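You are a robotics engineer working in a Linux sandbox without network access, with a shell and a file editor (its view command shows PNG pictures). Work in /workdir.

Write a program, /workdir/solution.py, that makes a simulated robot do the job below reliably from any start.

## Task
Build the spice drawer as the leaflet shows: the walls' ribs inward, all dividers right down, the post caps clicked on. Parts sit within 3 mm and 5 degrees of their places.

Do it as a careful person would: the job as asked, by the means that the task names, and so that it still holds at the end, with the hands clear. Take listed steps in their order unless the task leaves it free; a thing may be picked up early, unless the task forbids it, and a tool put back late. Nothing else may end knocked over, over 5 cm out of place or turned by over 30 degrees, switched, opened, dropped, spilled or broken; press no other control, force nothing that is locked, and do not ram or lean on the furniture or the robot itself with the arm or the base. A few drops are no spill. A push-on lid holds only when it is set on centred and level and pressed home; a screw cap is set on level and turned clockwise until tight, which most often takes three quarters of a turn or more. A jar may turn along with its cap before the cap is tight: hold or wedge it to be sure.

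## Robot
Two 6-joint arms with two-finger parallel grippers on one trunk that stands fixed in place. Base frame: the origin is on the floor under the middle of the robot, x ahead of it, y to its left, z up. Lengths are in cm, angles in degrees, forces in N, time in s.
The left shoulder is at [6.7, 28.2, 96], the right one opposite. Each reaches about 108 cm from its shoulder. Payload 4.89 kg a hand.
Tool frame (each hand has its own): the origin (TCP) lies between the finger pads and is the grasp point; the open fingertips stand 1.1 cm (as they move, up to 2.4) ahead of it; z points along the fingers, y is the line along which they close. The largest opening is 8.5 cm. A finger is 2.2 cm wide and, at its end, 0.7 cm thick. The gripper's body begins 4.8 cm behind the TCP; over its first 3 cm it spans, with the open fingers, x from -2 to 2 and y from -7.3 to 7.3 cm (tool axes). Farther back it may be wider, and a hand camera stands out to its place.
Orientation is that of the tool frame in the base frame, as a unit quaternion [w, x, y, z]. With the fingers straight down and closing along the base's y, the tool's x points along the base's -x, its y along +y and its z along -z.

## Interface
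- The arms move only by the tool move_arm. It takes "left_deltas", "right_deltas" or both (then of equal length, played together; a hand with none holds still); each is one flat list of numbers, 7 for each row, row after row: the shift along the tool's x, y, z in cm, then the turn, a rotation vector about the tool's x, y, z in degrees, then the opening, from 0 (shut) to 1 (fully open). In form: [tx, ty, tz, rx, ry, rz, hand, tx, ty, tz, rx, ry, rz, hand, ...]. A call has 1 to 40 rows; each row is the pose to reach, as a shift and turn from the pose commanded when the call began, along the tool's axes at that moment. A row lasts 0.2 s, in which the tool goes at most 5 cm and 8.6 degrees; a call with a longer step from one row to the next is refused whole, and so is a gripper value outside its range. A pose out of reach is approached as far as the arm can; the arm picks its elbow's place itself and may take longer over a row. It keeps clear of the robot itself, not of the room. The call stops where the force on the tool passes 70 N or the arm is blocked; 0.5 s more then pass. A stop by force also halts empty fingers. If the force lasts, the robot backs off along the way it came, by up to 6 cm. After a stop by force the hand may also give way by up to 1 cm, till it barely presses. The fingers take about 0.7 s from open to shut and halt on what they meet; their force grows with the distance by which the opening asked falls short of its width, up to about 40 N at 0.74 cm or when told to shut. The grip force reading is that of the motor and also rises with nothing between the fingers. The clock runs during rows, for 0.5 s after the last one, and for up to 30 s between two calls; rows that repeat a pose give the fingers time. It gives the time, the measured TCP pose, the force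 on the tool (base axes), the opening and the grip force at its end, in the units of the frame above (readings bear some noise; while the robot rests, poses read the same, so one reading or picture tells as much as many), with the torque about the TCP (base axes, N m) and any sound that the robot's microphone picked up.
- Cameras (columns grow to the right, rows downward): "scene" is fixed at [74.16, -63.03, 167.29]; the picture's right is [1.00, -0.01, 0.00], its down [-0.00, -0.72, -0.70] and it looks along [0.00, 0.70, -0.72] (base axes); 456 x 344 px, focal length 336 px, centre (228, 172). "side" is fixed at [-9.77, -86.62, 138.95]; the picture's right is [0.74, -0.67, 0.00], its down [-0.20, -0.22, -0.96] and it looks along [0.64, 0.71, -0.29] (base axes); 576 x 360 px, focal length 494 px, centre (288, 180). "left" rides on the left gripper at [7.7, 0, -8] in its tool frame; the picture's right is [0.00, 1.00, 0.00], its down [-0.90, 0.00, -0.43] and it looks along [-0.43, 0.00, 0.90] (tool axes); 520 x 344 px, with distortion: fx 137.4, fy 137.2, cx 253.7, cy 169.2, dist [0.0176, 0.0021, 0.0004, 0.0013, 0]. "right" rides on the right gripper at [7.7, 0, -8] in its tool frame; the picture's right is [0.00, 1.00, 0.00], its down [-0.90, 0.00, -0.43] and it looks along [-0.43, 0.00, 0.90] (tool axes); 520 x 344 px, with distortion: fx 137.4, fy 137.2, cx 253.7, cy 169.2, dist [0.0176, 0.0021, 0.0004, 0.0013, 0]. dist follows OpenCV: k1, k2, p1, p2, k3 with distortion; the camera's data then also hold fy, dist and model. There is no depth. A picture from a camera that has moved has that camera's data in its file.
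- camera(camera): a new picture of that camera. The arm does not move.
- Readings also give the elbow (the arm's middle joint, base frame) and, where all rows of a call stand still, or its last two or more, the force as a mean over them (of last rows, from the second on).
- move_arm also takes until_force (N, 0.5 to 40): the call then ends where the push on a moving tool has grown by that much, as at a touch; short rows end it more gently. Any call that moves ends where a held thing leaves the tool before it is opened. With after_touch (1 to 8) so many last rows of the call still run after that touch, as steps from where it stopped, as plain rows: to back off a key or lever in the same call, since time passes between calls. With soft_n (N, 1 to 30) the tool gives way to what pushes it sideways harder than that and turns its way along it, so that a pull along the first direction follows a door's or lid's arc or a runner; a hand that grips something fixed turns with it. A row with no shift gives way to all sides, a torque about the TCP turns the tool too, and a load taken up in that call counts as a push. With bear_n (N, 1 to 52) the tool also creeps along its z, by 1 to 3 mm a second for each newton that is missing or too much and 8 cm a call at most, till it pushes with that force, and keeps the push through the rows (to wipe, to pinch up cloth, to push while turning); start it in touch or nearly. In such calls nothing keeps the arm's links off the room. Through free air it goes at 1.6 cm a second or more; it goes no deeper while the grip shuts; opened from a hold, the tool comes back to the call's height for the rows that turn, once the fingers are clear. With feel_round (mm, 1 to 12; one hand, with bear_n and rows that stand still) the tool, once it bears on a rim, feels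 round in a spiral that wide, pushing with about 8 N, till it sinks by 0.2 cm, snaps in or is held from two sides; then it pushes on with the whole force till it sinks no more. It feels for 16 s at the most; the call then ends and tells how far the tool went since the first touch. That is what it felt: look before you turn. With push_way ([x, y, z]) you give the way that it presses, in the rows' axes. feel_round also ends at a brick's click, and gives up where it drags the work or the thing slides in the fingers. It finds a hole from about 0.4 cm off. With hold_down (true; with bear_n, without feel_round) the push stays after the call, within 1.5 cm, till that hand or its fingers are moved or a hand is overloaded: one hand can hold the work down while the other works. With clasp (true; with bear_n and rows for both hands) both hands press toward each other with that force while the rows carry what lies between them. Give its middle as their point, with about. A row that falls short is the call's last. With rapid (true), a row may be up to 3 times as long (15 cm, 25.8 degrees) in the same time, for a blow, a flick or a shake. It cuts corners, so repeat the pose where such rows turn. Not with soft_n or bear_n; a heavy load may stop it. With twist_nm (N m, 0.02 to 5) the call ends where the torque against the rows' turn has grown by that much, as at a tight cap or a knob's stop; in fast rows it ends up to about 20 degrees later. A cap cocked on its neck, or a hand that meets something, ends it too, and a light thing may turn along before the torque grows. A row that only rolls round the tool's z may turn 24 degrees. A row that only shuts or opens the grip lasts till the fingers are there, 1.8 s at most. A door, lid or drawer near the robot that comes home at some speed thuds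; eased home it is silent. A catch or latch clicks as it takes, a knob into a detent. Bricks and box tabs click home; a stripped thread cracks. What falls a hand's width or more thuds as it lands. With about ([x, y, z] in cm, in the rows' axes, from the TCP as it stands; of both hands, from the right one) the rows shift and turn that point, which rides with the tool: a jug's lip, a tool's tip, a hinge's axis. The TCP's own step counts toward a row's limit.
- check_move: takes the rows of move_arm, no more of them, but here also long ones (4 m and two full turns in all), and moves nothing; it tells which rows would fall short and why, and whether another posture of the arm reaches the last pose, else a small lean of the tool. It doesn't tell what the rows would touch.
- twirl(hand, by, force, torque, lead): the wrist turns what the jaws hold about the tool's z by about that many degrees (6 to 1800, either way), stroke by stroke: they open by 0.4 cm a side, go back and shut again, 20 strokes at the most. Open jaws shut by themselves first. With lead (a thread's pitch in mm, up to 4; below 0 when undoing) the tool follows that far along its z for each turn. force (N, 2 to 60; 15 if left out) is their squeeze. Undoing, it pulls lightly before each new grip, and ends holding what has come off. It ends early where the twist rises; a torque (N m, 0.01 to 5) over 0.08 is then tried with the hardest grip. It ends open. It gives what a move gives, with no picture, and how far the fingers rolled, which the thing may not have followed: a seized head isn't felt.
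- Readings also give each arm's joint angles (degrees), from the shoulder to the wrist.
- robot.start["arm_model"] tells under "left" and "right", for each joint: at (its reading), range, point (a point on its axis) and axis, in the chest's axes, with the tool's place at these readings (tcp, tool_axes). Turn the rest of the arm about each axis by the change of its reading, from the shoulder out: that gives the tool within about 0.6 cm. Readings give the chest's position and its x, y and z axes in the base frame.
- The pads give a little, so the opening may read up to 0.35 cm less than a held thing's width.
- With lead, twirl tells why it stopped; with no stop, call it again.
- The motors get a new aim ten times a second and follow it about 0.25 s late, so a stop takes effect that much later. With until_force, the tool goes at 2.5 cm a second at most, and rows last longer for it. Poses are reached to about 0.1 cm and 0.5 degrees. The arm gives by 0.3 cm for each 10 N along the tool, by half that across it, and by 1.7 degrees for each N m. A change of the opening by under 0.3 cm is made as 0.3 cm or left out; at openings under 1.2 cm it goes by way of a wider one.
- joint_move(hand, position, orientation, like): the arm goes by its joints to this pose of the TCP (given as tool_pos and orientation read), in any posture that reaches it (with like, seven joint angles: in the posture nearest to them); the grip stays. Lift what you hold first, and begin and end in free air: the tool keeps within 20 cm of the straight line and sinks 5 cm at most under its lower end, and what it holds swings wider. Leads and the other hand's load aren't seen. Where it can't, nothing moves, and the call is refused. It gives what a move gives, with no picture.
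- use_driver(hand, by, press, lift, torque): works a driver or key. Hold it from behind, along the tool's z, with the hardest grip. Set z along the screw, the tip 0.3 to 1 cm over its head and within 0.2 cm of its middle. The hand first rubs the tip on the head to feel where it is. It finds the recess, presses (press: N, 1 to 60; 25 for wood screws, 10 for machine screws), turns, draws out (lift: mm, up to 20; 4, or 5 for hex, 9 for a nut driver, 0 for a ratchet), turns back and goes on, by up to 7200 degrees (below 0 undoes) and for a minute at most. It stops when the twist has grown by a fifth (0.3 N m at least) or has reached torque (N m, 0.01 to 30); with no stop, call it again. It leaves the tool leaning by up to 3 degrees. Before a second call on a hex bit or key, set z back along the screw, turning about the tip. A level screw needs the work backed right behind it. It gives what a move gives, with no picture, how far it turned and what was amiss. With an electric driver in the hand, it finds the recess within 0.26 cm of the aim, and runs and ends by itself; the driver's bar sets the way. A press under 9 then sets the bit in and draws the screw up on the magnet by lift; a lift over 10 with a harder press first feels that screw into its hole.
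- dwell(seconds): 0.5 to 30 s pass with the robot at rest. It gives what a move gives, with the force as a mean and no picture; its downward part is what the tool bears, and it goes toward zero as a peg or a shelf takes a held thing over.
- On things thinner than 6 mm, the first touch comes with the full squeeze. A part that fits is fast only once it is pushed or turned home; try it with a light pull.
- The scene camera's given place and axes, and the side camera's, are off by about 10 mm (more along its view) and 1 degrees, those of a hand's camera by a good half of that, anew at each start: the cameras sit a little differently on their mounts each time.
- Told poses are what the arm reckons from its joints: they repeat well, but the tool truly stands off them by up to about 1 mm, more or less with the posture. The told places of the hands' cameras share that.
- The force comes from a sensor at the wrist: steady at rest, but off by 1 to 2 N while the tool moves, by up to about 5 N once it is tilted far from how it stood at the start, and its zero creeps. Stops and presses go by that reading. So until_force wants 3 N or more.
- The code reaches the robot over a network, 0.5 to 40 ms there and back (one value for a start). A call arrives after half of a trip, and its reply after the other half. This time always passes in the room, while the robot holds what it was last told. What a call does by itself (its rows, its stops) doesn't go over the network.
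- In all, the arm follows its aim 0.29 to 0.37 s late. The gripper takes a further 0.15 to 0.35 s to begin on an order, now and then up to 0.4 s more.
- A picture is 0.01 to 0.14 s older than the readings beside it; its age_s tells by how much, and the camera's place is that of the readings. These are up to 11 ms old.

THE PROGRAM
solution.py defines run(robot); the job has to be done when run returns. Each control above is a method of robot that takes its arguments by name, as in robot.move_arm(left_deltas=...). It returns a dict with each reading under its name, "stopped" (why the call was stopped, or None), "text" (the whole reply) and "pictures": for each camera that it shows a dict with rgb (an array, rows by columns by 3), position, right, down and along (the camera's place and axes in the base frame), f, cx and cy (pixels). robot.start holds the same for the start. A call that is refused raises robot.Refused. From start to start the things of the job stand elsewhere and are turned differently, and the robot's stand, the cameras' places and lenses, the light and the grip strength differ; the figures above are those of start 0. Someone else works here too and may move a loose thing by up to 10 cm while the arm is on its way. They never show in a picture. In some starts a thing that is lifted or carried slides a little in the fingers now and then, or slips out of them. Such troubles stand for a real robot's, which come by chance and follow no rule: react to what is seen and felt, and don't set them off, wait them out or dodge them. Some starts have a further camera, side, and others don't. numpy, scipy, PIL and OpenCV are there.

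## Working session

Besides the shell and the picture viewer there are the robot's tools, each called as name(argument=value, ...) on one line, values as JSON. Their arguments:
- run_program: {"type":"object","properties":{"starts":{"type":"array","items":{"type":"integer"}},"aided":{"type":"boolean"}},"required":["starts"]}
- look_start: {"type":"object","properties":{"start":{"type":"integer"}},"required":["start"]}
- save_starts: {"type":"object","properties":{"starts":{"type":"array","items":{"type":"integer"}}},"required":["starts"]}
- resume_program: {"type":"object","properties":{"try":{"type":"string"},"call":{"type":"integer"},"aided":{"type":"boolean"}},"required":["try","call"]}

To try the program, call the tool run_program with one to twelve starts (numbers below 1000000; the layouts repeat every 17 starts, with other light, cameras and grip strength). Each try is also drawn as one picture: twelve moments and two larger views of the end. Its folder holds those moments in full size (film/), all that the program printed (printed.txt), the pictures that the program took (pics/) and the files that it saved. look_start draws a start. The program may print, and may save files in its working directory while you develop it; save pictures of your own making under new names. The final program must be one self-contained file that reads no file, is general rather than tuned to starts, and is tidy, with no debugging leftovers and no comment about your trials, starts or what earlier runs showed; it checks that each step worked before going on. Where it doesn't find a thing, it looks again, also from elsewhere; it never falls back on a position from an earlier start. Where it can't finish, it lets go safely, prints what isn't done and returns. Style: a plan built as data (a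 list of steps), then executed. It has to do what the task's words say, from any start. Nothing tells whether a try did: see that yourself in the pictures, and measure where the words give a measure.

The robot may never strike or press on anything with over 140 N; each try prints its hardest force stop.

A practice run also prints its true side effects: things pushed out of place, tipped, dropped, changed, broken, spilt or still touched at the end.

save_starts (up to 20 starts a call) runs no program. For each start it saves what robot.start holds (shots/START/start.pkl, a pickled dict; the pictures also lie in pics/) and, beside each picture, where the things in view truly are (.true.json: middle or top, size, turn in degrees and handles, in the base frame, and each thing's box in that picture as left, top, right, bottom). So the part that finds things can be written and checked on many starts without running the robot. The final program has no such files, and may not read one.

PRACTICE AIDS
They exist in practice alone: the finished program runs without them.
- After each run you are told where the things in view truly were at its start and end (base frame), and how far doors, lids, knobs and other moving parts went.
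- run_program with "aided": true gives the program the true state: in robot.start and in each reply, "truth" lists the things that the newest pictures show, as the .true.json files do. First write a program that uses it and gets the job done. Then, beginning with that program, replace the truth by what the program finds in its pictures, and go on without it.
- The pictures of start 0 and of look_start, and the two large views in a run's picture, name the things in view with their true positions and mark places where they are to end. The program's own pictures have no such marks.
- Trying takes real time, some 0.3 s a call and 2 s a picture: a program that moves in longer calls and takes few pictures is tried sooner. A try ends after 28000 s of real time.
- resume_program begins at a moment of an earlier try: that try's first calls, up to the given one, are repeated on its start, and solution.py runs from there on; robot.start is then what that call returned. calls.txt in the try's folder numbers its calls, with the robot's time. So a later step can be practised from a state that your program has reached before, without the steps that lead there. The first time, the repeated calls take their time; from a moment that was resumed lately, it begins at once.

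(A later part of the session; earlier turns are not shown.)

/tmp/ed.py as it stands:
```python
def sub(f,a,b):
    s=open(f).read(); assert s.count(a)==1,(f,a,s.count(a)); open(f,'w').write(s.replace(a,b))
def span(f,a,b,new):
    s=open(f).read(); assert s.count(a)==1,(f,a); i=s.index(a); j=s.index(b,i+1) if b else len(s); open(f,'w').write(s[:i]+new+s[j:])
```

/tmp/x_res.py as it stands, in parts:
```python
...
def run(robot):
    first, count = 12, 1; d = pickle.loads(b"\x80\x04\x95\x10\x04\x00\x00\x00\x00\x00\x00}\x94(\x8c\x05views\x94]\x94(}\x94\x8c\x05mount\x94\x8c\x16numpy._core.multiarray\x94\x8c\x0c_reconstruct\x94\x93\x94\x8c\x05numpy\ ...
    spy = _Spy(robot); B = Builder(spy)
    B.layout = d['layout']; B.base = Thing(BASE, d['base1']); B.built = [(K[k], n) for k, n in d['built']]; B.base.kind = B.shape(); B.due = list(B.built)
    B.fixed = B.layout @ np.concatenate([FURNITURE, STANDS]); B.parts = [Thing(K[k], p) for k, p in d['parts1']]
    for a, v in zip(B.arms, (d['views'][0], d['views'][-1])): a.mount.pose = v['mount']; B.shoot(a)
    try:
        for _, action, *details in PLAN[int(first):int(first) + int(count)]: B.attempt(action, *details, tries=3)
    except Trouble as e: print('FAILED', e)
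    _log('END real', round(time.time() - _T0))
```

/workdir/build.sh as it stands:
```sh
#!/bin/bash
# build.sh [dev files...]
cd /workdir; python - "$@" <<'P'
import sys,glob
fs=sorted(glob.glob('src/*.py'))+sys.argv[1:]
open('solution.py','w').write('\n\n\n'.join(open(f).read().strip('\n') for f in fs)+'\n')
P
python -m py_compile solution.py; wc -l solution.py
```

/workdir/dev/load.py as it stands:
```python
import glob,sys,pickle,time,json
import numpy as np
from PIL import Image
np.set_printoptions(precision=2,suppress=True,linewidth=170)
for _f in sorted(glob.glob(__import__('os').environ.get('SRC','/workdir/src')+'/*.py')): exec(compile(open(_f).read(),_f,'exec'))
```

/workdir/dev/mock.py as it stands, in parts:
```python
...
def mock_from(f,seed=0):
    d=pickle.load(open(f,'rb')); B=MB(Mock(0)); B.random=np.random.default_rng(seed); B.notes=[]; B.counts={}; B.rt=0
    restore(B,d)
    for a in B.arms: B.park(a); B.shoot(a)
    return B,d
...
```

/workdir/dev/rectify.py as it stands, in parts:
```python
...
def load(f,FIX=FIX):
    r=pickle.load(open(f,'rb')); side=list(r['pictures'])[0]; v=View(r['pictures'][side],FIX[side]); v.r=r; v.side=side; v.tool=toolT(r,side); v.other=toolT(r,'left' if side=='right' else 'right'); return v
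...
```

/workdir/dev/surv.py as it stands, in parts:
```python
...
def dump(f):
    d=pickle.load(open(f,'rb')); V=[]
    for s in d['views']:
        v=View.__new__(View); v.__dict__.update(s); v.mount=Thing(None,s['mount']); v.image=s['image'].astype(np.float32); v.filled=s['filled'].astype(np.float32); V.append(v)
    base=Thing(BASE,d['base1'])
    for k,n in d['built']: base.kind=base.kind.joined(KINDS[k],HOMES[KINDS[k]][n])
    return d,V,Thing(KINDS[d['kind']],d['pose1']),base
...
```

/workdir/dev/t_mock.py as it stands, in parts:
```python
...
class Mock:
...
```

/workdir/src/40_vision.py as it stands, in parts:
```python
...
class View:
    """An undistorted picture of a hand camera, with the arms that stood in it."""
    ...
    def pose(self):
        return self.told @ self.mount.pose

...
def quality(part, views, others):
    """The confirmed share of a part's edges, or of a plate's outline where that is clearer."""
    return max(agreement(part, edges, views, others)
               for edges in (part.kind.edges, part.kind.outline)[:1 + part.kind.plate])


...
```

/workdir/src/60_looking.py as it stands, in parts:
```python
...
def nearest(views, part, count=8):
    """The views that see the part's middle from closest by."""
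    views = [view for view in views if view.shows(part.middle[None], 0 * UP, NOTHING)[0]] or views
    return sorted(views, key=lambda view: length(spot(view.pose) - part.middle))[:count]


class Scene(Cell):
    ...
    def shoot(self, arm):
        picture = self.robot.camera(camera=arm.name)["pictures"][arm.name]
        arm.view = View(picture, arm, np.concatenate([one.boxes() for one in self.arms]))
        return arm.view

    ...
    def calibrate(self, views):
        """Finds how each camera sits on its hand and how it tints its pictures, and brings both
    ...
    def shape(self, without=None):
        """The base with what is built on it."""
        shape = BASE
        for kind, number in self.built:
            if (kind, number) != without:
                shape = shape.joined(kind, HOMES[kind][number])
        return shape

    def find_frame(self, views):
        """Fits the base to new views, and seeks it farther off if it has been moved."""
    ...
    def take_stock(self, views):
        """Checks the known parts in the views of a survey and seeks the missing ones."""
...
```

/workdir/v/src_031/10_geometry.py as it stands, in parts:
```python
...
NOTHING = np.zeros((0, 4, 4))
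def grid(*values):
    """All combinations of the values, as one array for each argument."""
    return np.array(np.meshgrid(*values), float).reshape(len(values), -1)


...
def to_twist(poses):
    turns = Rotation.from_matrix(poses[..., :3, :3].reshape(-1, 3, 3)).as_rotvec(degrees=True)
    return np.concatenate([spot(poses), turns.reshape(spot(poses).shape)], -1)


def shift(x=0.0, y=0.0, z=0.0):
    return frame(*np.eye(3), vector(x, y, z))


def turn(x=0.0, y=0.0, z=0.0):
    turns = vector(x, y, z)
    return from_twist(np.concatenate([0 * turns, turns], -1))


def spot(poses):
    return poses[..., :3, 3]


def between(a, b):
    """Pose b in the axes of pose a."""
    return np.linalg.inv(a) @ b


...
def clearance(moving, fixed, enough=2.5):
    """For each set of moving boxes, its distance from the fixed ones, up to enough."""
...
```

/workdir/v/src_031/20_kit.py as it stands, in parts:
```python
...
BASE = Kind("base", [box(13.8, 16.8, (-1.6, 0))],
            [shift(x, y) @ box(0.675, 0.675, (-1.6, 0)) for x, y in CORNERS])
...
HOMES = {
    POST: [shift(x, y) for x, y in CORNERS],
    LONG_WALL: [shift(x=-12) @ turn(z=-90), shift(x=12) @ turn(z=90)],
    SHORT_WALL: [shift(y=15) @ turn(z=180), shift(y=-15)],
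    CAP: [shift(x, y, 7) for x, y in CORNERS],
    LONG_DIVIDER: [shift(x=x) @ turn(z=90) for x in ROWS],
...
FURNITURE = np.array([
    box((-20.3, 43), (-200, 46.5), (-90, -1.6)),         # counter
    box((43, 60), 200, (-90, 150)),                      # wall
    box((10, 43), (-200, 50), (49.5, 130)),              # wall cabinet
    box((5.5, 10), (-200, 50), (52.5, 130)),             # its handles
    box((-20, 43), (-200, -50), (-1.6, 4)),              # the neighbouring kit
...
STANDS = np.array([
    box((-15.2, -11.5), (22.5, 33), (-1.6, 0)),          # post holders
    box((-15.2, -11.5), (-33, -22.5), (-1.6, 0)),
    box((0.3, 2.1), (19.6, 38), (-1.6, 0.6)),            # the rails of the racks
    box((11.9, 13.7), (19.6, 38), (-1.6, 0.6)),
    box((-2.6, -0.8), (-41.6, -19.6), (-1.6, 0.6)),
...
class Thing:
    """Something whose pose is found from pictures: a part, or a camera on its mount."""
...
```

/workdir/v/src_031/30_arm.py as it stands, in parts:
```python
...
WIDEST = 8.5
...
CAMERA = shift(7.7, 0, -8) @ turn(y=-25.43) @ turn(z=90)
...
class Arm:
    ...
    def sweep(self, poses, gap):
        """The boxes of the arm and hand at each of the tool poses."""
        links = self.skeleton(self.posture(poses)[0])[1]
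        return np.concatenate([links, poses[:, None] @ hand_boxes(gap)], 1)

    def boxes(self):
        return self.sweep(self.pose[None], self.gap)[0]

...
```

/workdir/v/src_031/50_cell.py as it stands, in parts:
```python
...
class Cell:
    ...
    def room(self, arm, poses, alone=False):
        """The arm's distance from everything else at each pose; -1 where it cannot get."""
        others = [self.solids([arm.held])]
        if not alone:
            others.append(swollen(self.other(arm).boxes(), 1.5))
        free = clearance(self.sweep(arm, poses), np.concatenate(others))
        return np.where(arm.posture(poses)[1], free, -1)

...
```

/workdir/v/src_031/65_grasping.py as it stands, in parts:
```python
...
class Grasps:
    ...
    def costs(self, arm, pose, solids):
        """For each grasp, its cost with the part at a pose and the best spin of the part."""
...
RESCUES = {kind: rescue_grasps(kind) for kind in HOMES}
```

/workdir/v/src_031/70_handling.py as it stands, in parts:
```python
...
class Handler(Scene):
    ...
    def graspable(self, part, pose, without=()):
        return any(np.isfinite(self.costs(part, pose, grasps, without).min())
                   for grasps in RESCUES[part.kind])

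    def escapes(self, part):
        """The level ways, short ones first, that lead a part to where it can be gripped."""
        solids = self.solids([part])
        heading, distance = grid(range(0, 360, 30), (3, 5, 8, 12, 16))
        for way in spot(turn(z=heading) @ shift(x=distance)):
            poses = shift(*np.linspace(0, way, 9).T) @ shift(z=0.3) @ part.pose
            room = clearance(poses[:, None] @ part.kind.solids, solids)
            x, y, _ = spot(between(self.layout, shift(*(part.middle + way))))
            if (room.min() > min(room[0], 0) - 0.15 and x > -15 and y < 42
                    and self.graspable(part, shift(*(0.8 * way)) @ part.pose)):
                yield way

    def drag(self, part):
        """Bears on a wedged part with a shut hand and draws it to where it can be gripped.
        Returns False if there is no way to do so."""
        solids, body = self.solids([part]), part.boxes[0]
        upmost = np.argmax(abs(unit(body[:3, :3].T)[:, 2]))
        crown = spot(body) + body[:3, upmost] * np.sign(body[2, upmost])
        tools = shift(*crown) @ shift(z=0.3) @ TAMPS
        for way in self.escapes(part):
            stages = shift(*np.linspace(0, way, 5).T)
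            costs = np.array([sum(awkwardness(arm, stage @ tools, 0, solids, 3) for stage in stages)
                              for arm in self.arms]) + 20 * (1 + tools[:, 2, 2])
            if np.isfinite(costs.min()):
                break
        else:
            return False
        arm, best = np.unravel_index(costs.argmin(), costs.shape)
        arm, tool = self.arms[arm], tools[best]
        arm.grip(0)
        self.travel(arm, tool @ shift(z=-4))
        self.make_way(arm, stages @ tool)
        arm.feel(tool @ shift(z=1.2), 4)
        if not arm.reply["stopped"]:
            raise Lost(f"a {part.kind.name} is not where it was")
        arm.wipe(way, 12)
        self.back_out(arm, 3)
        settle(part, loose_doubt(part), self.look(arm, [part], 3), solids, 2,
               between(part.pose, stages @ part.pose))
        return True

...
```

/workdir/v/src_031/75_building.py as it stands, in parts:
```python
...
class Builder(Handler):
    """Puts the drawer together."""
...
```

```bash
cd /workdir; export OMP_NUM_THREADS=1 OPENBLAS_NUM_THREADS=1; cat > dev/rebuild.py <<'EOF'
# rebuild.py RUN firstPic lastPic layoutX layoutY baseX out 'missing homes' : survey dump from a plain run's pictures
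exec(open('/workdir/dev/mock.py').read())
import json
from PIL import Image
np.set_printoptions(precision=2,suppress=True,linewidth=200)
run,a,b,lx,ly,bx,out,miss=sys.argv[1:9]; miss=eval(miss)
B=Builder(Mock(0)); arms={x.name:x for x in B.arms}
def views(a,b):
    V=[]
    for f in sorted(glob.glob(f'/workdir/runs/{run}/pics/*_[lr]*t.png'),key=lambda f:int(f.split('/')[-1].split('_')[0])):
        n,c=f.split('/')[-1][:-4].split('_')
        if a<=int(n)<=b:
            p=json.load(open(f[:-3]+'json')); p['rgb']=np.array(Image.open(f).convert('RGB')); arm=arms[c]
            v=View(p,arm,NOTHING); v.arms=arm.sweep((v.told@np.linalg.inv(CAMERA))[None],WIDEST)[0]; V.append(v)
    return V
B.base=Thing(BASE,shift(float(lx),float(ly),92.6)); B.calibrate(views(6,55)[:20]); B.layout=B.base.pose
B.fixed=B.layout@np.concatenate([FURNITURE,STANDS]); B.parts=[]
B.built=[(k,n) for k,h in HOMES.items() for n in range(len(h)) if (k.name,n) not in miss]; B.base.kind=B.shape(); B.base.pose=shift(x=float(bx)-float(lx))@B.layout
V=views(int(a),int(b)); B.find_frame(nearest(V,B.base)); B.take_stock(V)
print(spot(B.layout),spot(B.base.pose))
for p in B.parts: print(p.kind.name,p.middle,to_twist(between(B.layout,p.pose)),'up',p.pose[:3,2],quality(p,nearest(V,p),B.solids([p])))
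vd=[dict(told=v.told, mount=v.mount.pose, arms=v.arms, lens=v.lens, image=v.image.clip(0,255).round().astype(np.uint8), filled=v.filled, faint=v.faint, gains=v.gains) for v in V]
P=[(p.kind.name,p.pose) for p in B.parts]
pickle.dump(dict(views=vd,layout=B.layout,base=B.base.pose,base1=B.base.pose,built=[(k.name,n) for k,n in B.built],parts=[],parts1=P,truth=[]),open(f'/workdir/runs/{run}/{out}.pkl','wb'))
EOF
python dev/rebuild.py 039_start164 1214 1254 82.3 -2 78.75 s1193 "[('cross divider',2)]"
cat > /tmp/t_g.py <<'EOF'
exec(open('/workdir/dev/mock.py').read()); np.set_printoptions(precision=2,suppress=True,linewidth=200)
B,d=mock_from(f'/workdir/runs/{sys.argv[1]}.pkl')
for p in B.parts:
    print(p.kind.name,p.middle,p.pose[:3,2],'room',clearance(p.boxes[None],B.solids([p])),[float(B.costs(p,p.pose,g).min()) for g in RESCUES[p.kind]])
    solids=B.solids([p]); heading,distance=grid(range(0,360,30),(3,5,8,12,16))
    for h,D,way in zip(heading,distance,spot(turn(z=heading)@shift(x=distance))):
        poses=shift(*np.linspace(0,way,9).T)@shift(z=.3)@p.pose; room=clearance(poses[:,None]@p.kind.solids,solids)
        if room.min()>min(room[0],0)-.6: print(h,D,room.min().round(2),room[0].round(2),spot(between(B.layout,shift(*(p.middle+way))))[:2],B.graspable(p,shift(*(.8*way))@p.pose))
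EOF
python /tmp/t_g.py 039_start164/s1193
```

```text
[82.33 -2.01 92.6 ] [78.75 -1.93 92.55]
cross divider [ 80.33 -21.04  93.3 ] [ -1.84 -16.58   0.21  78.45  -2.34  -2.6 ] up [-0.06 -0.98  0.2 ] 0.7070814616091781
cross divider [ 80.33 -21.04  93.3 ] [-0.06 -0.98  0.2 ] room [-0.09] [inf, inf, inf, inf]
0.0 3.0 0.21 0.21 [  1.03 -19.02] False
180.0 3.0 -0.43 0.21 [ -4.97 -19.03] False
210.0 3.0 -0.12 0.21 [ -4.57 -20.53] False
240.0 3.0 -0.33 0.21 [ -3.47 -21.63] False
270.0 3.0 -0.39 0.21 [ -1.97 -22.03] True
300.0 3.0 -0.3 0.21 [ -0.47 -21.62] False
330.0 3.0 -0.07 0.21 [  0.63 -20.52] False
0.0 5.0 0.21 0.21 [  3.03 -19.02] False
180.0 5.0 -0.43 0.21 [ -6.97 -19.03] False
210.0 5.0 -0.33 0.21 [ -6.3  -21.53] False
240.0 5.0 -0.38 0.21 [ -4.47 -23.36] True
270.0 5.0 -0.39 0.21 [ -1.97 -24.03] True
300.0 5.0 -0.39 0.21 [  0.53 -23.35] True
330.0 5.0 -0.25 0.21 [  2.36 -21.52] False
0.0 8.0 0.12 0.21 [  6.03 -19.01] False
180.0 8.0 -0.42 0.21 [ -9.97 -19.04] True
210.0 8.0 -0.37 0.21 [ -8.9  -23.04] True
240.0 8.0 -0.38 0.21 [ -5.96 -25.96] True
270.0 8.0 -0.39 0.21 [ -1.96 -27.03] True
300.0 8.0 -0.4 0.21 [  2.04 -25.95] True
330.0 8.0 -0.41 0.21 [  4.96 -23.01] True
0.0 12.0 -0.03 0.21 [ 10.03 -19.01] False
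180.0 12.0 -0.43 0.21 [-13.97 -19.04] True
210.0 12.0 -0.37 0.21 [-12.36 -25.04] True
240.0 12.0 -0.38 0.21 [ -7.96 -29.43] True
270.0 12.0 -0.39 0.21 [ -1.95 -31.03] True
300.0 12.0 -0.4 0.21 [  4.04 -29.41] True
330.0 12.0 -0.41 0.21 [  8.43 -25.01] True
180.0 16.0 -0.42 0.21 [-17.97 -19.05] True
210.0 16.0 -0.37 0.21 [-15.82 -27.05] True
240.0 16.0 -0.38 0.21 [ -9.95 -32.89] True
270.0 16.0 -0.39 0.21 [ -1.95 -35.03] True
300.0 16.0 -0.41 0.21 [  6.05 -32.87] True
330.0 16.0 -0.42 0.21 [ 11.9 -27. ] True
```

```bash
cd /workdir; export OMP_NUM_THREADS=1 OPENBLAS_NUM_THREADS=1; python - <<'EOF'
exec(open('/tmp/ed.py').read())
span('src/70_handling.py','''    def escapes(self, part):''','''    def drag(''','''    def escapes(self, part):
        """The level ways that lead a part to where it can be gripped: first the free ones, then
        those on which it has to ride up a little, and of each the short ones first."""
        solids = self.solids([part])
        distance, lift, heading = grid((3, 5, 8, 12, 16), (0.3, 1), range(0, 360, 30))
        for way, rise in zip(spot(turn(z=heading) @ shift(x=distance)), lift):
            poses = shift(*np.linspace(0, way, 9).T) @ shift(z=rise) @ part.pose
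            room = clearance(poses[:, None] @ part.kind.solids, solids)
            x, y, _ = spot(between(self.layout, shift(*(part.middle + way))))
            if (room.min() > min(room[0], 0) - 0.15 and x > -15 and y < 42
                    and self.graspable(part, shift(*(0.8 * way)) @ part.pose)):
                yield way

''')
import numpy as np
print(np.array(np.meshgrid((3,5),(.3,1),(0,30,60))).reshape(3,-1))
sub('dev/x_res.py',"a.mount.pose = v['mount']; B.shoot(a)","a.mount.pose = v['mount']; a.gains[:] = v.get('gains', 1); B.shoot(a)")
sub('/tmp/res.sh',"dict(mount=d['views'][k]['mount'])","dict(mount=d['views'][k]['mount'],gains=d['views'][k].get('gains',1))")
EOF
/tmp/res.sh 039_start164/s1193 10 3; tail -2 runs/039_start164/calls.txt
```

```text
[[ 3.   3.   3.   5.   5.   5.   3.   3.   3.   5.   5.   5. ]
 [ 0.3  0.3  0.3  0.3  0.3  0.3  1.   1.   1.   1.   1.   1. ]
 [ 0.  30.  60.   0.  30.  60.   0.  30.  60.   0.  30.  60. ]]
2197 solution.py
1192 2576.6 s move_arm
1193 2579.9 s move_arm
```

resume_program(try="039_start164", call=1193, aided=true)

```text
start 164: the program ran to its end; ended at 2855 s after 142 calls; force stops 0; side effects: none; picture: runs/040_start164/film.png
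truly, at the start (base frame, cm): corner post middle [65.4, 17.9, 95.5], turned 91.0 degrees; corner post middle [65.9, -23.1, 95.5], turned -40.0 degrees; corner post middle [68.8, 29.0, 95.9], turned -90.0 degrees; corner post middle [72.6, -31.7, 95.5], turned 54.0 degrees; long wall middle [89.3, 30.6, 95.1], turned 0.0 degrees; short wall middle [89.3, -38.3, 95.1], turned 180.0 degrees; long wall middle [89.3, 34.2, 95.1], turned 0.0 degrees; short wall middle [89.3, -41.9, 95.1], turned 180.0 degrees; long divider middle [89.3, 19.5, 94.1], turned 0.0 degrees; long divider middle [89.3, 23.1, 94.1], turned 0.0 degrees; long divider middle [89.4, 26.6, 94.1], turned 0.0 degrees; cross divider middle [89.3, -23.5, 94.1], turned 0.0 degrees; cross divider middle [89.3, -27.1, 94.1], turned 0.0 degrees; cross divider middle [89.3, -30.7, 94.1], turned 0.0 degrees; cross divider middle [89.3, -34.3, 94.1], turned 0.0 degrees; post cap middle [66.1, 36.8, 91.6], turned 175.0 degrees
truly, at the end (base frame, cm): corner post middle [94.4, 12.9, 95.9], turned 180.0 degrees; corner post middle [94.3, -17.1, 95.9], turned 0.0 degrees; corner post middle [70.4, 12.9, 95.9], turned -89.0 degrees; corner post middle [70.3, -17.0, 95.9], turned -2.0 degrees; long wall middle [70.8, -2.0, 96.1], turned -90.0 degrees; short wall middle [82.5, 12.6, 96.1], turned -180.0 degrees; long wall middle [94.0, -2.0, 96.1], turned 90.0 degrees; short wall middle [82.4, -16.7, 96.1], turned 0.0 degrees; long divider middle [82.4, -2.0, 95.1], turned -90.0 degrees; long divider middle [76.6, -2.0, 95.1], turned -90.0 degrees; long divider middle [88.2, -2.0, 95.1], turned -90.0 degrees; cross divider middle [82.5, 6.7, 95.1], turned -180.0 degrees; cross divider middle [82.5, -4.9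, 95.1], turned 0.0 degrees; cross divider middle [82.5, 0.9, 95.1], turned 0.0 degrees; cross divider middle [82.4, -10.7, 95.1], turned 180.0 degrees; post cap middle [70.4, 12.9, 100.3], turned -21.0 degrees
c142 END real 2207
```

```bash
cd /workdir; grep -v "^.*  locate\|scheme\|   -> " runs/040_start164/log.txt | cut -c1-130 | head -24; rm -rf v/src_032; cp -r src v/src_032; sed -i 's/^_P = .*/_P = {CAP: 0.04, POST: 0.0, LONG_WALL: 0.2, SHORT_WALL: 0.25, LONG_DIVIDER: 0.4, CROSS_DIVIDER: 0.4}/' dev/x_drop.py; ./build.sh dev/x_log.py dev/x_drop.py; df -h /workdir | tail -1
```

```text
[   0.0 c2] install cross divider [0,1,2,3]
[   0.0 c2]  inspect right cross divider@[ 80.47 -18.59  92.81]
[2586.5 c6]   inspected [ -1.8 -16.7   0.3  78.7  -2.3  -2.6] up [0.   0.98 0.2 ]
[2586.5 c6]  drag cross divider@[ 80.47 -18.69  92.85]
[2590.8 c7]   gap 0.0 22.7 F [0.7, -0.7, 1.3]
[2598.1 c9]   feel 4 left 1.16 F [0.5, -1.2, 1.7] T [0.14, 0.08, 0.0] miss [-0.03 -0.05  1.16]
[2601.6 c10]   wipe right [-0. -3.  0.] went [ 0.01 -2.62 -0.15] tilt 0 F [-0.2, 5.8, 11.1]
[2604.0 c11]   feel 25 left 0.61 F [0.9, -0.5, 1.0] T [0.08, 0.13, -0.02] miss [-0.05 -0.31 -0.52]
[2612.4 c17]  inspect right cross divider@[ 80.42 -19.5   93.5 ]
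[2620.3 c21]   inspected [ -1.9 -17.5   0.9  89.5   0.1  -0. ] up [-0.    1.    0.01]
[2620.3 c21]  drag cross divider@[ 80.36 -19.52  93.52]
[2620.3 c21]   gap 0.0 22.6 F [-1.4, -4.6, 2.7]
[2631.3 c23]   feel 4 left 0.83 F [0.5, -0.7, 1.6] T [0.1, 0.08, 0.01] miss [ 0.01 -0.    0.83]
[2634.8 c24]   wipe right [-2.6 -1.5  0. ] went [-2.48 -1.4  -0.07] tilt 1 F [4.7, 1.4, 11.0]
[2637.2 c25]   feel 25 left 0.58 F [0.6, -0.3, 1.0] T [0.04, 0.09, -0.01] miss [-0.04 -0.09 -0.57]
[2644.3 c31]  inspect right cross divider@[ 78.68 -20.46  93.41]
[2650.4 c35]   inspected [ -3.6 -18.5   0.8  88.9  -2.7   1.9] up [0.05 1.   0.02]
[2650.4 c35]  take right cross divider@[ 78.68 -20.53  93.42] G 392 [v,v]
[2664.1 c41]   gap 4.96 27.1 F [0.2, -1.9, 2.1]
[2665.9 c42]  hand_over right [0.   8.76 0.  ]
[2665.9 c42]   meeting right [0.   8.76 0.  ]
[2665.9 c42]    meet at [ 72.36   4.54 107.4 ] [ 0.91  0.33 -0.24] tool [ 3.25 -0.    4.52] [-0.14  0.   -0.99]
[2673.7 c43]   inspect left cross divider@[ 72.9    7.02 104.59] 3 A
[2681.8 c49]    inspected [ -9.5   9.1  12.    1.3  -1.5 109.4] up [ 0.03 -0.01  1.  ]
2221 solution.py
/dev/vda        252G   16G   66G  20% /
```

run_program(starts=[175,176,177,178,179,180,181,182,183,184], aided=true)

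```text
start 175: the program ran to its end; ended at 2172 s after 1042 calls; force stops 0; side effects: none; picture: runs/041_start175/film.png
truly, at the start (base frame, cm): corner post middle [59.9, 28.0, 95.5], turned 149.0 degrees; corner post middle [63.8, -21.5, 95.9], turned -90.0 degrees; corner post middle [63.8, 34.0, 95.9], turned -90.0 degrees; corner post middle [69.6, -26.1, 95.5], turned -173.0 degrees; long wall middle [84.3, 35.6, 95.1], turned 0.0 degrees; short wall middle [84.3, -33.3, 95.1], turned 180.0 degrees; long wall middle [84.3, 39.2, 95.1], turned 0.0 degrees; short wall middle [84.3, -36.9, 95.1], turned 180.0 degrees; long divider middle [84.3, 24.5, 94.1], turned 0.0 degrees; long divider middle [84.3, 28.1, 94.1], turned 0.0 degrees; long divider middle [84.3, 31.7, 94.1], turned 0.0 degrees; cross divider middle [84.3, -18.5, 94.1], turned 0.0 degrees; cross divider middle [84.3, -22.1, 94.1], turned 0.0 degrees; cross divider middle [84.3, -25.7, 94.1], turned 0.0 degrees; cross divider middle [84.3, -29.3, 94.1], turned 0.0 degrees; post cap middle [76.8, 44.5, 91.6], turned 91.0 degrees
truly, at the end (base frame, cm): corner post middle [89.3, 17.9, 95.9], turned -90.0 degrees; corner post middle [65.1, -12.0, 95.9], turned -92.0 degrees; corner post middle [65.3, 18.1, 95.9], turned -90.0 degrees; corner post middle [89.1, -12.1, 95.9], turned 180.0 degrees; long wall middle [65.6, 3.1, 96.1], turned -90.0 degrees; short wall middle [77.4, 17.6, 96.1], turned 180.0 degrees; long wall middle [88.9, 2.9, 96.1], turned 90.0 degrees; short wall middle [77.2, -11.7, 96.1], turned 0.0 degrees; long divider middle [83.0, 2.9, 95.1], turned -90.0 degrees; long divider middle [71.4, 3.0, 95.1], turned -90.0 degrees; long divider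 middle [77.2, 3.0, 95.1], turned 90.0 degrees; cross divider middle [77.3, 0.0, 95.1], turned -1.0 degrees; cross divider middle [77.3, 11.7, 95.1], turned 0.0 degrees; cross divider middle [77.3, 5.9, 95.1], turned 0.0 degrees; cross divider middle [77.3, -5.7, 95.1], turned -1.0 degrees; post cap middle [65.3, 18.1, 100.3], turned -116.0 degrees
c1042 END real 3169 pics 338

start 176: the program ran to its end; ended at 2512 s after 1180 calls; force stops 0; side effects: none; picture: runs/041_start176/film.png
truly, at the start (base frame, cm): corner post middle [62.1, 13.0, 95.5], turned -145.0 degrees; corner post middle [69.1, -36.2, 95.5], turned 170.0 degrees; corner post middle [63.8, 24.0, 95.9], turned -90.0 degrees; corner post middle [63.8, -38.0, 95.9], turned -90.0 degrees; long wall middle [84.3, 25.6, 95.1], turned 0.0 degrees; short wall middle [84.3, -43.3, 95.1], turned 180.0 degrees; long wall middle [84.3, 29.2, 95.1], turned 0.0 degrees; short wall middle [84.3, -46.9, 95.1], turned 180.0 degrees; long divider middle [84.3, 14.5, 94.1], turned 0.0 degrees; long divider middle [84.3, 18.1, 94.1], turned 0.0 degrees; long divider middle [84.3, 21.7, 94.1], turned 0.0 degrees; cross divider middle [84.3, -28.5, 94.1], turned 0.0 degrees; cross divider middle [84.3, -32.1, 94.1], turned 0.0 degrees; cross divider middle [84.3, -35.7, 94.1], turned 0.0 degrees; cross divider middle [84.3, -39.3, 94.1], turned 0.0 degrees; post cap middle [64.4, 30.1, 91.6], turned -91.0 degrees
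truly, at the end (base frame, cm): corner post middle [85.6, 7.9, 95.9], turned 90.0 degrees; corner post middle [85.6, -22.1, 95.9], turned 89.0 degrees; corner post middle [61.7, 7.9, 95.9], turned -90.0 degrees; corner post middle [61.6, -22.1, 95.9], turned -91.0 degrees; long wall middle [85.3, -7.1, 96.1], turned 90.0 degrees; short wall middle [73.7, 7.5, 96.1], turned -180.0 degrees; long wall middle [62.0, -7.1, 96.1], turned -90.0 degrees; short wall middle [73.6, -21.8, 96.1], turned 0.0 degrees; long divider middle [79.5, -7.1, 95.1], turned -90.0 degrees; long divider middle [67.9, -7.1, 95.1], turned 90.0 degrees; long divider middle [73.6, -7.1, 95.1], turned -90.0 degrees; cross divider middle [73.7, -15.8, 95.1], turned 0.0 degrees; cross divider middle [79.5, -24.5, 93.4], turned -3.0 degrees; cross divider middle [73.7, -10.0, 95.1], turned 0.0 degrees; cross divider middle [73.7, 1.6, 95.1], turned -180.0 degrees; post cap middle [61.7, 7.9, 100.3], turned -90.0 degrees
Stopped, as no hand can take a cross divider from where it lies. Not done: slide in the cross dividers; look the drawer over; push the drawer back to where the base lay
c1180 END real 3731 pics 411

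start 177: the program ran to its end; ended at 2515 s after 1176 calls; force stops 0; side effects: none; picture: runs/041_start177/film.png
truly, at the start (base frame, cm): corner post middle [65.6, 24.5, 92.4], turned -157.0 degrees; corner post middle [73.7, -16.4, 95.5], turned 25.0 degrees; corner post middle [68.8, 39.0, 95.9], turned -90.0 degrees; corner post middle [72.8, -26.9, 95.5], turned 123.0 degrees; long wall middle [89.3, 40.7, 95.1], turned 0.0 degrees; short wall middle [89.3, -28.3, 95.1], turned -180.0 degrees; long wall middle [89.3, 44.3, 95.1], turned 0.0 degrees; short wall middle [89.3, -31.9, 95.1], turned -180.0 degrees; long divider middle [89.3, 29.5, 94.1], turned 0.0 degrees; long divider middle [89.3, 33.1, 94.1], turned 0.0 degrees; long divider middle [89.3, 36.7, 94.1], turned 0.0 degrees; cross divider middle [89.3, -13.5, 94.1], turned 0.0 degrees; cross divider middle [89.3, -17.1, 94.1], turned 0.0 degrees; cross divider middle [89.3, -20.7, 94.1], turned 0.0 degrees; cross divider middle [89.3, -24.3, 94.1], turned 0.0 degrees; post cap middle [74.3, 48.8, 91.6], turned 48.0 degrees
truly, at the end (base frame, cm): corner post middle [94.2, -6.9, 95.9], turned -90.0 degrees; corner post middle [94.2, 23.1, 95.9], turned 90.0 degrees; corner post middle [70.1, 23.1, 95.9], turned -88.0 degrees; corner post middle [70.2, -6.9, 95.9], turned 89.0 degrees; long wall middle [70.6, 8.1, 96.1], turned -90.0 degrees; short wall middle [82.3, -6.6, 96.1], turned 0.0 degrees; long wall middle [93.9, 8.2, 96.1], turned 90.0 degrees; short wall middle [82.2, 22.7, 96.1], turned -180.0 degrees; long divider middle [88.0, 8.1, 95.1], turned -90.0 degrees; long divider middle [76.4, 8.1, 95.1], turned 90.0 degrees; long divider middle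 [82.2, 8.1, 95.1], turned -90.0 degrees; cross divider middle [82.3, 5.3, 95.1], turned 0.0 degrees; cross divider middle [82.3, -0.6, 95.1], turned 0.0 degrees; cross divider middle [82.3, 11.0, 95.1], turned 0.0 degrees; cross divider middle [82.3, 16.8, 95.1], turned -180.0 degrees; post cap middle [70.1, 23.1, 100.3], turned -175.0 degrees
c1176 END real 3576 pics 392

start 178: the program ran to its end; ended at 2308 s after 1094 calls; force stops 0; side effects: none; picture: runs/041_start178/film.png
truly, at the start (base frame, cm): corner post middle [73.6, 28.8, 95.4], turned -122.0 degrees; corner post middle [73.1, -22.2, 95.5], turned -112.0 degrees; corner post middle [68.8, 34.0, 95.9], turned -90.0 degrees; corner post middle [68.8, -28.0, 95.9], turned -90.0 degrees; long wall middle [89.3, 35.7, 95.1], turned 0.0 degrees; short wall middle [89.3, -33.3, 95.1], turned -180.0 degrees; long wall middle [89.3, 39.3, 95.1], turned 0.0 degrees; short wall middle [89.3, -36.9, 95.1], turned -180.0 degrees; long divider middle [89.3, 24.5, 94.1], turned 0.0 degrees; long divider middle [89.4, 28.1, 94.1], turned 0.0 degrees; long divider middle [89.3, 31.7, 94.1], turned 0.0 degrees; cross divider middle [89.3, -18.5, 94.1], turned 0.0 degrees; cross divider middle [89.3, -22.1, 94.1], turned 0.0 degrees; cross divider middle [89.3, -25.7, 94.1], turned 0.0 degrees; cross divider middle [89.3, -29.3, 94.1], turned 0.0 degrees; post cap middle [76.1, 44.6, 91.6], turned -168.0 degrees
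truly, at the end (base frame, cm): corner post middle [70.2, 18.1, 95.9], turned -180.0 degrees; corner post middle [70.2, -12.0, 95.9], turned 178.0 degrees; corner post middle [94.2, 18.1, 95.9], turned -180.0 degrees; corner post middle [94.3, -11.9, 95.9], turned 90.0 degrees; long wall middle [93.9, 3.1, 96.1], turned 90.0 degrees; short wall middle [82.3, 17.7, 96.1], turned 180.0 degrees; long wall middle [70.6, 3.1, 96.1], turned -90.0 degrees; short wall middle [82.3, -11.7, 96.1], turned 0.0 degrees; long divider middle [76.5, 3.1, 95.1], turned 90.0 degrees; long divider middle [82.3, 3.1, 95.1], turned -90.0 degrees; long divider middle [88.1, 3.1, 95.1], turned -90.0 degrees; cross divider middle [82.3, 0.2, 95.1], turned 0.0 degrees; cross divider middle [82.3, 6.0, 95.1], turned 0.0 degrees; cross divider middle [82.3, 11.8, 95.1], turned 0.0 degrees; cross divider middle [82.4, -5.6, 95.1], turned 0.0 degrees; post cap middle [70.2, 18.1, 100.3], turned -110.0 degrees
c1094 END real 3444 pics 358

start 179: the program ran to its end; ended at 2360 s after 1159 calls; force stops 0; side effects: none; picture: runs/041_start179/film.png
truly, at the start (base frame, cm): corner post middle [70.7, 26.1, 92.4], turned 2.0 degrees; corner post middle [69.7, -23.8, 95.5], turned -176.0 degrees; corner post middle [63.8, 34.0, 95.9], turned -90.0 degrees; corner post middle [63.8, -28.0, 95.9], turned -90.0 degrees; long wall middle [84.3, 35.7, 95.1], turned 0.0 degrees; short wall middle [84.3, -33.3, 95.1], turned -180.0 degrees; long wall middle [84.3, 39.3, 95.1], turned 0.0 degrees; short wall middle [84.3, -36.9, 95.1], turned -180.0 degrees; long divider middle [84.5, 24.5, 94.1], turned 1.0 degrees; long divider middle [84.4, 28.1, 94.1], turned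 0.0 degrees; long divider middle [84.3, 31.7, 94.1], turned 0.0 degrees; cross divider middle [84.3, -18.5, 94.1], turned 0.0 degrees; cross divider middle [84.3, -22.1, 94.1], turned 0.0 degrees; cross divider middle [84.3, -25.7, 94.1], turned 0.0 degrees; cross divider middle [84.3, -29.3, 94.1], turned 0.0 degrees; post cap middle [58.9, 38.0, 91.6], turned -108.0 degrees
truly, at the end (base frame, cm): corner post middle [89.4, 18.1, 95.9], turned 90.0 degrees; corner post middle [65.3, -11.8, 95.9], turned 180.0 degrees; corner post middle [65.4, 18.2, 95.9], turned -88.0 degrees; corner post middle [89.3, -11.9, 95.9], turned -90.0 degrees; long wall middle [89.0, 3.2, 96.1], turned 90.0 degrees; short wall middle [77.5, 17.9, 96.1], turned 180.0 degrees; long wall middle [65.8, 3.2, 96.1], turned -90.0 degrees; short wall middle [77.4, -11.5, 96.1], turned 0.0 degrees; long divider middle [83.2, 3.2, 95.1], turned 90.0 degrees; long divider middle [77.4, 3.2, 95.1], turned 90.0 degrees; long divider middle [71.6, 3.2, 95.1], turned 90.0 degrees; cross divider middle [77.5, 0.3, 95.1], turned 0.0 degrees; cross divider middle [77.5, 11.9, 95.1], turned 0.0 degrees; cross divider middle [77.4, -5.5, 95.1], turned 0.0 degrees; cross divider middle [77.5, 6.1, 95.1], turned 0.0 degrees; post cap middle [65.4, 18.2, 100.3], turned 42.0 degrees
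c1159 END real 3823 pics 368

start 180: the program ran to its end; ended at 2105 s after 985 calls; force stops 0; side effects: none; picture: runs/041_start180/film.png
truly, at the start (base frame, cm): corner post middle [64.7, 28.2, 95.5], turned -158.0 degrees; corner post middle [60.0, -15.5, 95.5], turned -85.0 degrees; corner post middle [63.8, 39.0, 95.9], turned -90.0 degrees; corner post middle [63.8, -23.0, 95.9], turned -90.0 degrees; long wall middle [84.3, 40.6, 95.1], turned 0.0 degrees; short wall middle [84.3, -28.3, 95.1], turned 180.0 degrees; long wall middle [84.3, 44.2, 95.1], turned 0.0 degrees; short wall middle [84.3, -31.9, 95.1], turned 180.0 degrees; long divider middle [84.3, 29.5, 94.1], turned 0.0 degrees; long divider middle [84.3, 33.1, 94.1], turned 0.0 degrees; long divider middle [84.3, 36.7, 94.1], turned 0.0 degrees; cross divider middle [84.3, -13.5, 94.1], turned 0.0 degrees; cross divider middle [84.3, -17.1, 94.1], turned 0.0 degrees; cross divider middle [84.3, -20.7, 94.1], turned 0.0 degrees; cross divider middle [84.3, -24.3, 94.1], turned 0.0 degrees; post cap middle [70.9, 50.6, 91.6], turned 40.0 degrees
truly, at the end (base frame, cm): corner post middle [61.5, -6.9, 95.9], turned 180.0 degrees; corner post middle [61.6, 23.1, 95.9], turned -90.0 degrees; corner post middle [85.6, 22.9, 95.9], turned -90.0 degrees; corner post middle [85.5, -7.0, 95.9], turned -91.0 degrees; long wall middle [85.2, 8.0, 96.1], turned 90.0 degrees; short wall middle [73.6, 22.7, 96.1], turned 179.0 degrees; long wall middle [62.0, 8.2, 96.1], turned -90.0 degrees; short wall middle [73.4, -6.5, 96.1], turned 0.0 degrees; long divider middle [73.5, 8.1, 95.1], turned 90.0 degrees; long divider middle [67.7, 8.1, 95.1], turned 90.0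 degrees; long divider middle [79.3, 8.0, 95.1], turned 90.0 degrees; cross divider middle [84.3, -13.7, 94.1], turned 0.0 degrees; cross divider middle [73.5, -0.6, 95.1], turned 0.0 degrees; cross divider middle [84.3, -20.7, 94.1], turned 0.0 degrees; cross divider middle [75.9, -9.2, 93.5], turned -2.0 degrees; post cap middle [61.6, 23.1, 100.3], turned 39.0 degrees
Stopped, as no hand can take a cross divider from where it lies. Not done: slide in the cross dividers; look the drawer over; push the drawer back to where the base lay
c985 END real 3134 pics 326

start 181: the program ran to its end; ended at 1449 s after 706 calls; force stops 0; side effects: spice cap on the floor; picture: runs/041_start181/film.png
truly, at the start (base frame, cm): corner post middle [65.4, 17.9, 95.5], turned 91.0 degrees; corner post middle [65.9, -23.1, 95.5], turned -40.0 degrees; corner post middle [68.8, 29.0, 95.9], turned -90.0 degrees; corner post middle [72.6, -31.7, 95.5], turned 54.0 degrees; long wall middle [89.3, 30.6, 95.1], turned 0.0 degrees; short wall middle [89.3, -38.3, 95.1], turned 180.0 degrees; long wall middle [89.3, 34.2, 95.1], turned 0.0 degrees; short wall middle [89.3, -41.9, 95.1], turned 180.0 degrees; long divider middle [89.3, 19.5, 94.1], turned 0.0 degrees; long divider middle [89.3, 23.1, 94.1], turned 0.0 degrees; long divider middle [89.4, 26.6, 94.1], turned 0.0 degrees; cross divider middle [89.3, -23.5, 94.1], turned 0.0 degrees; cross divider middle [89.3, -27.1, 94.1], turned 0.0 degrees; cross divider middle [89.3, -30.7, 94.1], turned 0.0 degrees; cross divider middle [89.3, -34.3, 94.1], turned 0.0 degrees; post cap middle [66.1, 36.8, 91.6], turned 175.0 degrees
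truly, at the end (base frame, cm): corner post middle [66.8, 12.9, 95.9], turned 89.0 degrees; corner post middle [90.8, -17.0, 95.9], turned 180.0 degrees; corner post middle [90.8, 13.0, 95.9], turned 90.0 degrees; corner post middle [66.7, -17.1, 95.9], turned -1.0 degrees; long wall middle [90.4, -2.0, 96.1], turned 90.0 degrees; short wall middle [78.9, 12.6, 96.1], turned 180.0 degrees; long wall middle [67.1, -2.1, 96.1], turned -90.0 degrees; short wall middle [78.8, -16.7, 96.1], turned 0.0 degrees; long divider middle [89.3, 19.5, 94.1], turned 0.0 degrees; long divider middle [89.3, 23.1, 94.1], turned 0.0 degrees; long divider middle [89.4, 26.6, 94.1], turned 0.0 degrees; cross divider middle [89.3, -23.5, 94.1], turned 0.0 degrees; cross divider middle [89.3, -27.1, 94.1], turned 0.0 degrees; cross divider middle [89.3, -30.7, 94.1], turned 0.0 degrees; cross divider middle [89.3, -34.3, 94.1], turned 0.0 degrees; post cap middle [-10.2, -65.4, 0.6], turned -128.0 degrees
Stopped, as a cap is missing. Not done: click on the four caps; slide in the long dividers; slide in the cross dividers; look the drawer over; push the drawer back to where the base lay
c706 END real 2114 pics 239

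start 182: the program ran to its end; ended at 2355 s after 1095 calls; force stops 0; side effects: none; picture: runs/041_start182/film.png
truly, at the start (base frame, cm): corner post middle [66.7, 33.4, 95.5], turned -40.0 degrees; corner post middle [75.2, -13.3, 92.4], turned 79.0 degrees; corner post middle [68.8, 44.0, 95.9], turned -90.0 degrees; corner post middle [69.0, -27.4, 92.4], turned 30.0 degrees; long wall middle [89.3, 45.7, 95.1], turned 0.0 degrees; short wall middle [89.3, -23.3, 95.1], turned -180.0 degrees; long wall middle [89.3, 49.3, 95.1], turned 0.0 degrees; short wall middle [89.3, -26.9, 95.1], turned -180.0 degrees; long divider middle [89.3, 34.5, 94.1], turned 0.0 degrees; long divider middle [89.3, 38.1, 94.1], turned 0.0 degrees; long divider middle [89.3, 41.7, 94.1], turned 0.0 degrees; cross divider middle [89.3, -8.5, 94.1], turned 0.0 degrees; cross divider middle [89.4, -12.1, 94.1], turned 0.0 degrees; cross divider middle [89.4, -15.9, 94.1], turned 0.0 degrees; cross divider middle [89.3, -19.3, 94.1], turned 0.0 degrees; post cap middle [75.8, 54.3, 91.6], turned -42.0 degrees
truly, at the end (base frame, cm): corner post middle [94.2, 28.0, 95.9], turned 180.0 degrees; corner post middle [70.1, -1.9, 95.9], turned 87.0 degrees; corner post middle [70.2, 28.1, 95.9], turned -89.0 degrees; corner post middle [94.1, -2.0, 95.9], turned 180.0 degrees; long wall middle [70.6, 13.1, 96.1], turned -90.0 degrees; short wall middle [82.3, 27.7, 96.1], turned 180.0 degrees; long wall middle [93.8, 13.0, 96.1], turned 90.0 degrees; short wall middle [82.2, -1.6, 96.1], turned 0.0 degrees; long divider middle [88.0, 13.0, 95.1], turned -90.0 degrees; long divider middle [82.2, 13.1, 95.1], turned -90.0 degrees; long divider middle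 [76.4, 13.1, 95.1], turned 90.0 degrees; cross divider middle [82.2, 10.2, 95.1], turned 0.0 degrees; cross divider middle [82.2, 4.4, 95.1], turned 0.0 degrees; cross divider middle [82.3, 21.8, 95.1], turned 0.0 degrees; cross divider middle [82.3, 15.9, 95.1], turned 180.0 degrees; post cap middle [70.2, 28.1, 100.3], turned 156.0 degrees
c1095 END real 3600 pics 368

start 183: the program ran to its end; ended at 2200 s after 1085 calls; force stops 0; side effects: none; picture: runs/041_start183/film.png
truly, at the start (base frame, cm): corner post middle [71.3, 36.3, 92.4], turned -91.0 degrees; corner post middle [63.8, -11.5, 95.9], turned -90.0 degrees; corner post middle [63.8, 44.0, 95.9], turned -90.0 degrees; corner post middle [64.5, -22.0, 95.5], turned 73.0 degrees; long wall middle [84.3, 45.6, 95.1], turned 0.0 degrees; short wall middle [84.3, -23.3, 95.1], turned 180.0 degrees; long wall middle [84.3, 49.2, 95.1], turned 0.0 degrees; short wall middle [84.3, -26.9, 95.1], turned 180.0 degrees; long divider middle [84.3, 34.5, 94.1], turned 0.0 degrees; long divider middle [84.5, 38.0, 94.1], turned 0.0 degrees; long divider middle [84.3, 41.7, 94.1], turned 0.0 degrees; cross divider middle [84.3, -8.5, 94.1], turned 0.0 degrees; cross divider middle [84.3, -12.1, 94.1], turned 0.0 degrees; cross divider middle [84.3, -15.7, 94.1], turned 0.0 degrees; cross divider middle [84.3, -19.3, 94.1], turned 0.0 degrees; post cap middle [77.1, 54.6, 91.6], turned 111.0 degrees
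truly, at the end (base frame, cm): corner post middle [89.2, 28.0, 95.9], turned -90.0 degrees; corner post middle [89.1, -2.0, 95.9], turned 180.0 degrees; corner post middle [65.2, 28.1, 95.9], turned -88.0 degrees; corner post middle [65.1, -1.9, 95.9], turned -2.0 degrees; long wall middle [65.6, 13.1, 96.1], turned -90.0 degrees; short wall middle [77.3, 27.7, 96.1], turned 180.0 degrees; long wall middle [88.8, 13.0, 96.1], turned 90.0 degrees; short wall middle [77.2, -1.6, 96.1], turned 0.0 degrees; long divider middle [83.0, 13.0, 95.1], turned 90.0 degrees; long divider middle [77.2, 13.0, 95.1], turned 90.0 degrees; long divider middle [71.4, 13.1, 95.1], turned 90.0 degrees; cross divider middle [77.3, 21.7, 95.1], turned 0.0 degrees; cross divider middle [77.3, 10.2, 95.1], turned 0.0 degrees; cross divider middle [77.3, 16.0, 95.1], turned 0.0 degrees; cross divider middle [77.2, 4.3, 95.1], turned 0.0 degrees; post cap middle [65.2, 28.1, 100.3], turned -99.0 degrees
c1085 END real 3251 pics 344

start 184: the program ran to its end; ended at 2289 s after 1083 calls; force stops 0; side effects: none; picture: runs/041_start184/film.png
truly, at the start (base frame, cm): corner post middle [67.9, 22.1, 92.4], turned -13.0 degrees; corner post middle [68.8, -20.1, 95.5], turned 41.0 degrees; corner post middle [63.8, 34.0, 95.9], turned -90.0 degrees; corner post middle [62.6, -39.2, 92.4], turned 120.0 degrees; long wall middle [84.3, 35.6, 95.1], turned 0.0 degrees; short wall middle [84.3, -33.3, 95.1], turned 180.0 degrees; long wall middle [84.3, 39.2, 95.1], turned 0.0 degrees; short wall middle [84.3, -36.9, 95.1], turned 180.0 degrees; long divider middle [84.3, 24.5, 94.1], turned -1.0 degrees; long divider middle [83.8, 28.1, 94.1], turned 0.0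 degrees; long divider middle [84.3, 31.7, 94.1], turned 0.0 degrees; cross divider middle [84.3, -18.5, 94.1], turned 0.0 degrees; cross divider middle [84.3, -22.1, 94.1], turned 0.0 degrees; cross divider middle [84.3, -25.7, 94.1], turned 0.0 degrees; cross divider middle [84.3, -29.3, 94.1], turned 0.0 degrees; post cap middle [66.5, 44.3, 91.6], turned 116.0 degrees
truly, at the end (base frame, cm): corner post middle [65.2, 18.0, 95.9], turned 0.0 degrees; corner post middle [89.1, -12.1, 95.9], turned 180.0 degrees; corner post middle [89.2, 17.9, 95.9], turned 180.0 degrees; corner post middle [65.1, -12.0, 95.9], turned -2.0 degrees; long wall middle [65.6, 3.0, 96.1], turned -90.0 degrees; short wall middle [77.2, -11.7, 96.1], turned 0.0 degrees; long wall middle [88.8, 3.0, 96.1], turned 90.0 degrees; short wall middle [77.3, 17.6, 96.1], turned -180.0 degrees; long divider middle [83.0, 3.0, 95.1], turned -90.0 degrees; long divider middle [77.2, 3.0, 95.1], turned 90.0 degrees; long divider middle [71.4, 3.0, 95.1], turned 90.0 degrees; cross divider middle [77.3, -5.6, 95.1], turned 0.0 degrees; cross divider middle [77.3, 0.1, 95.1], turned 0.0 degrees; cross divider middle [77.3, 11.8, 95.1], turned 180.0 degrees; cross divider middle [77.3, 6.0, 95.1], turned 0.0 degrees; post cap middle [65.2, 18.0, 100.3], turned 143.0 degrees
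c1083 END real 3378 pics 354
```

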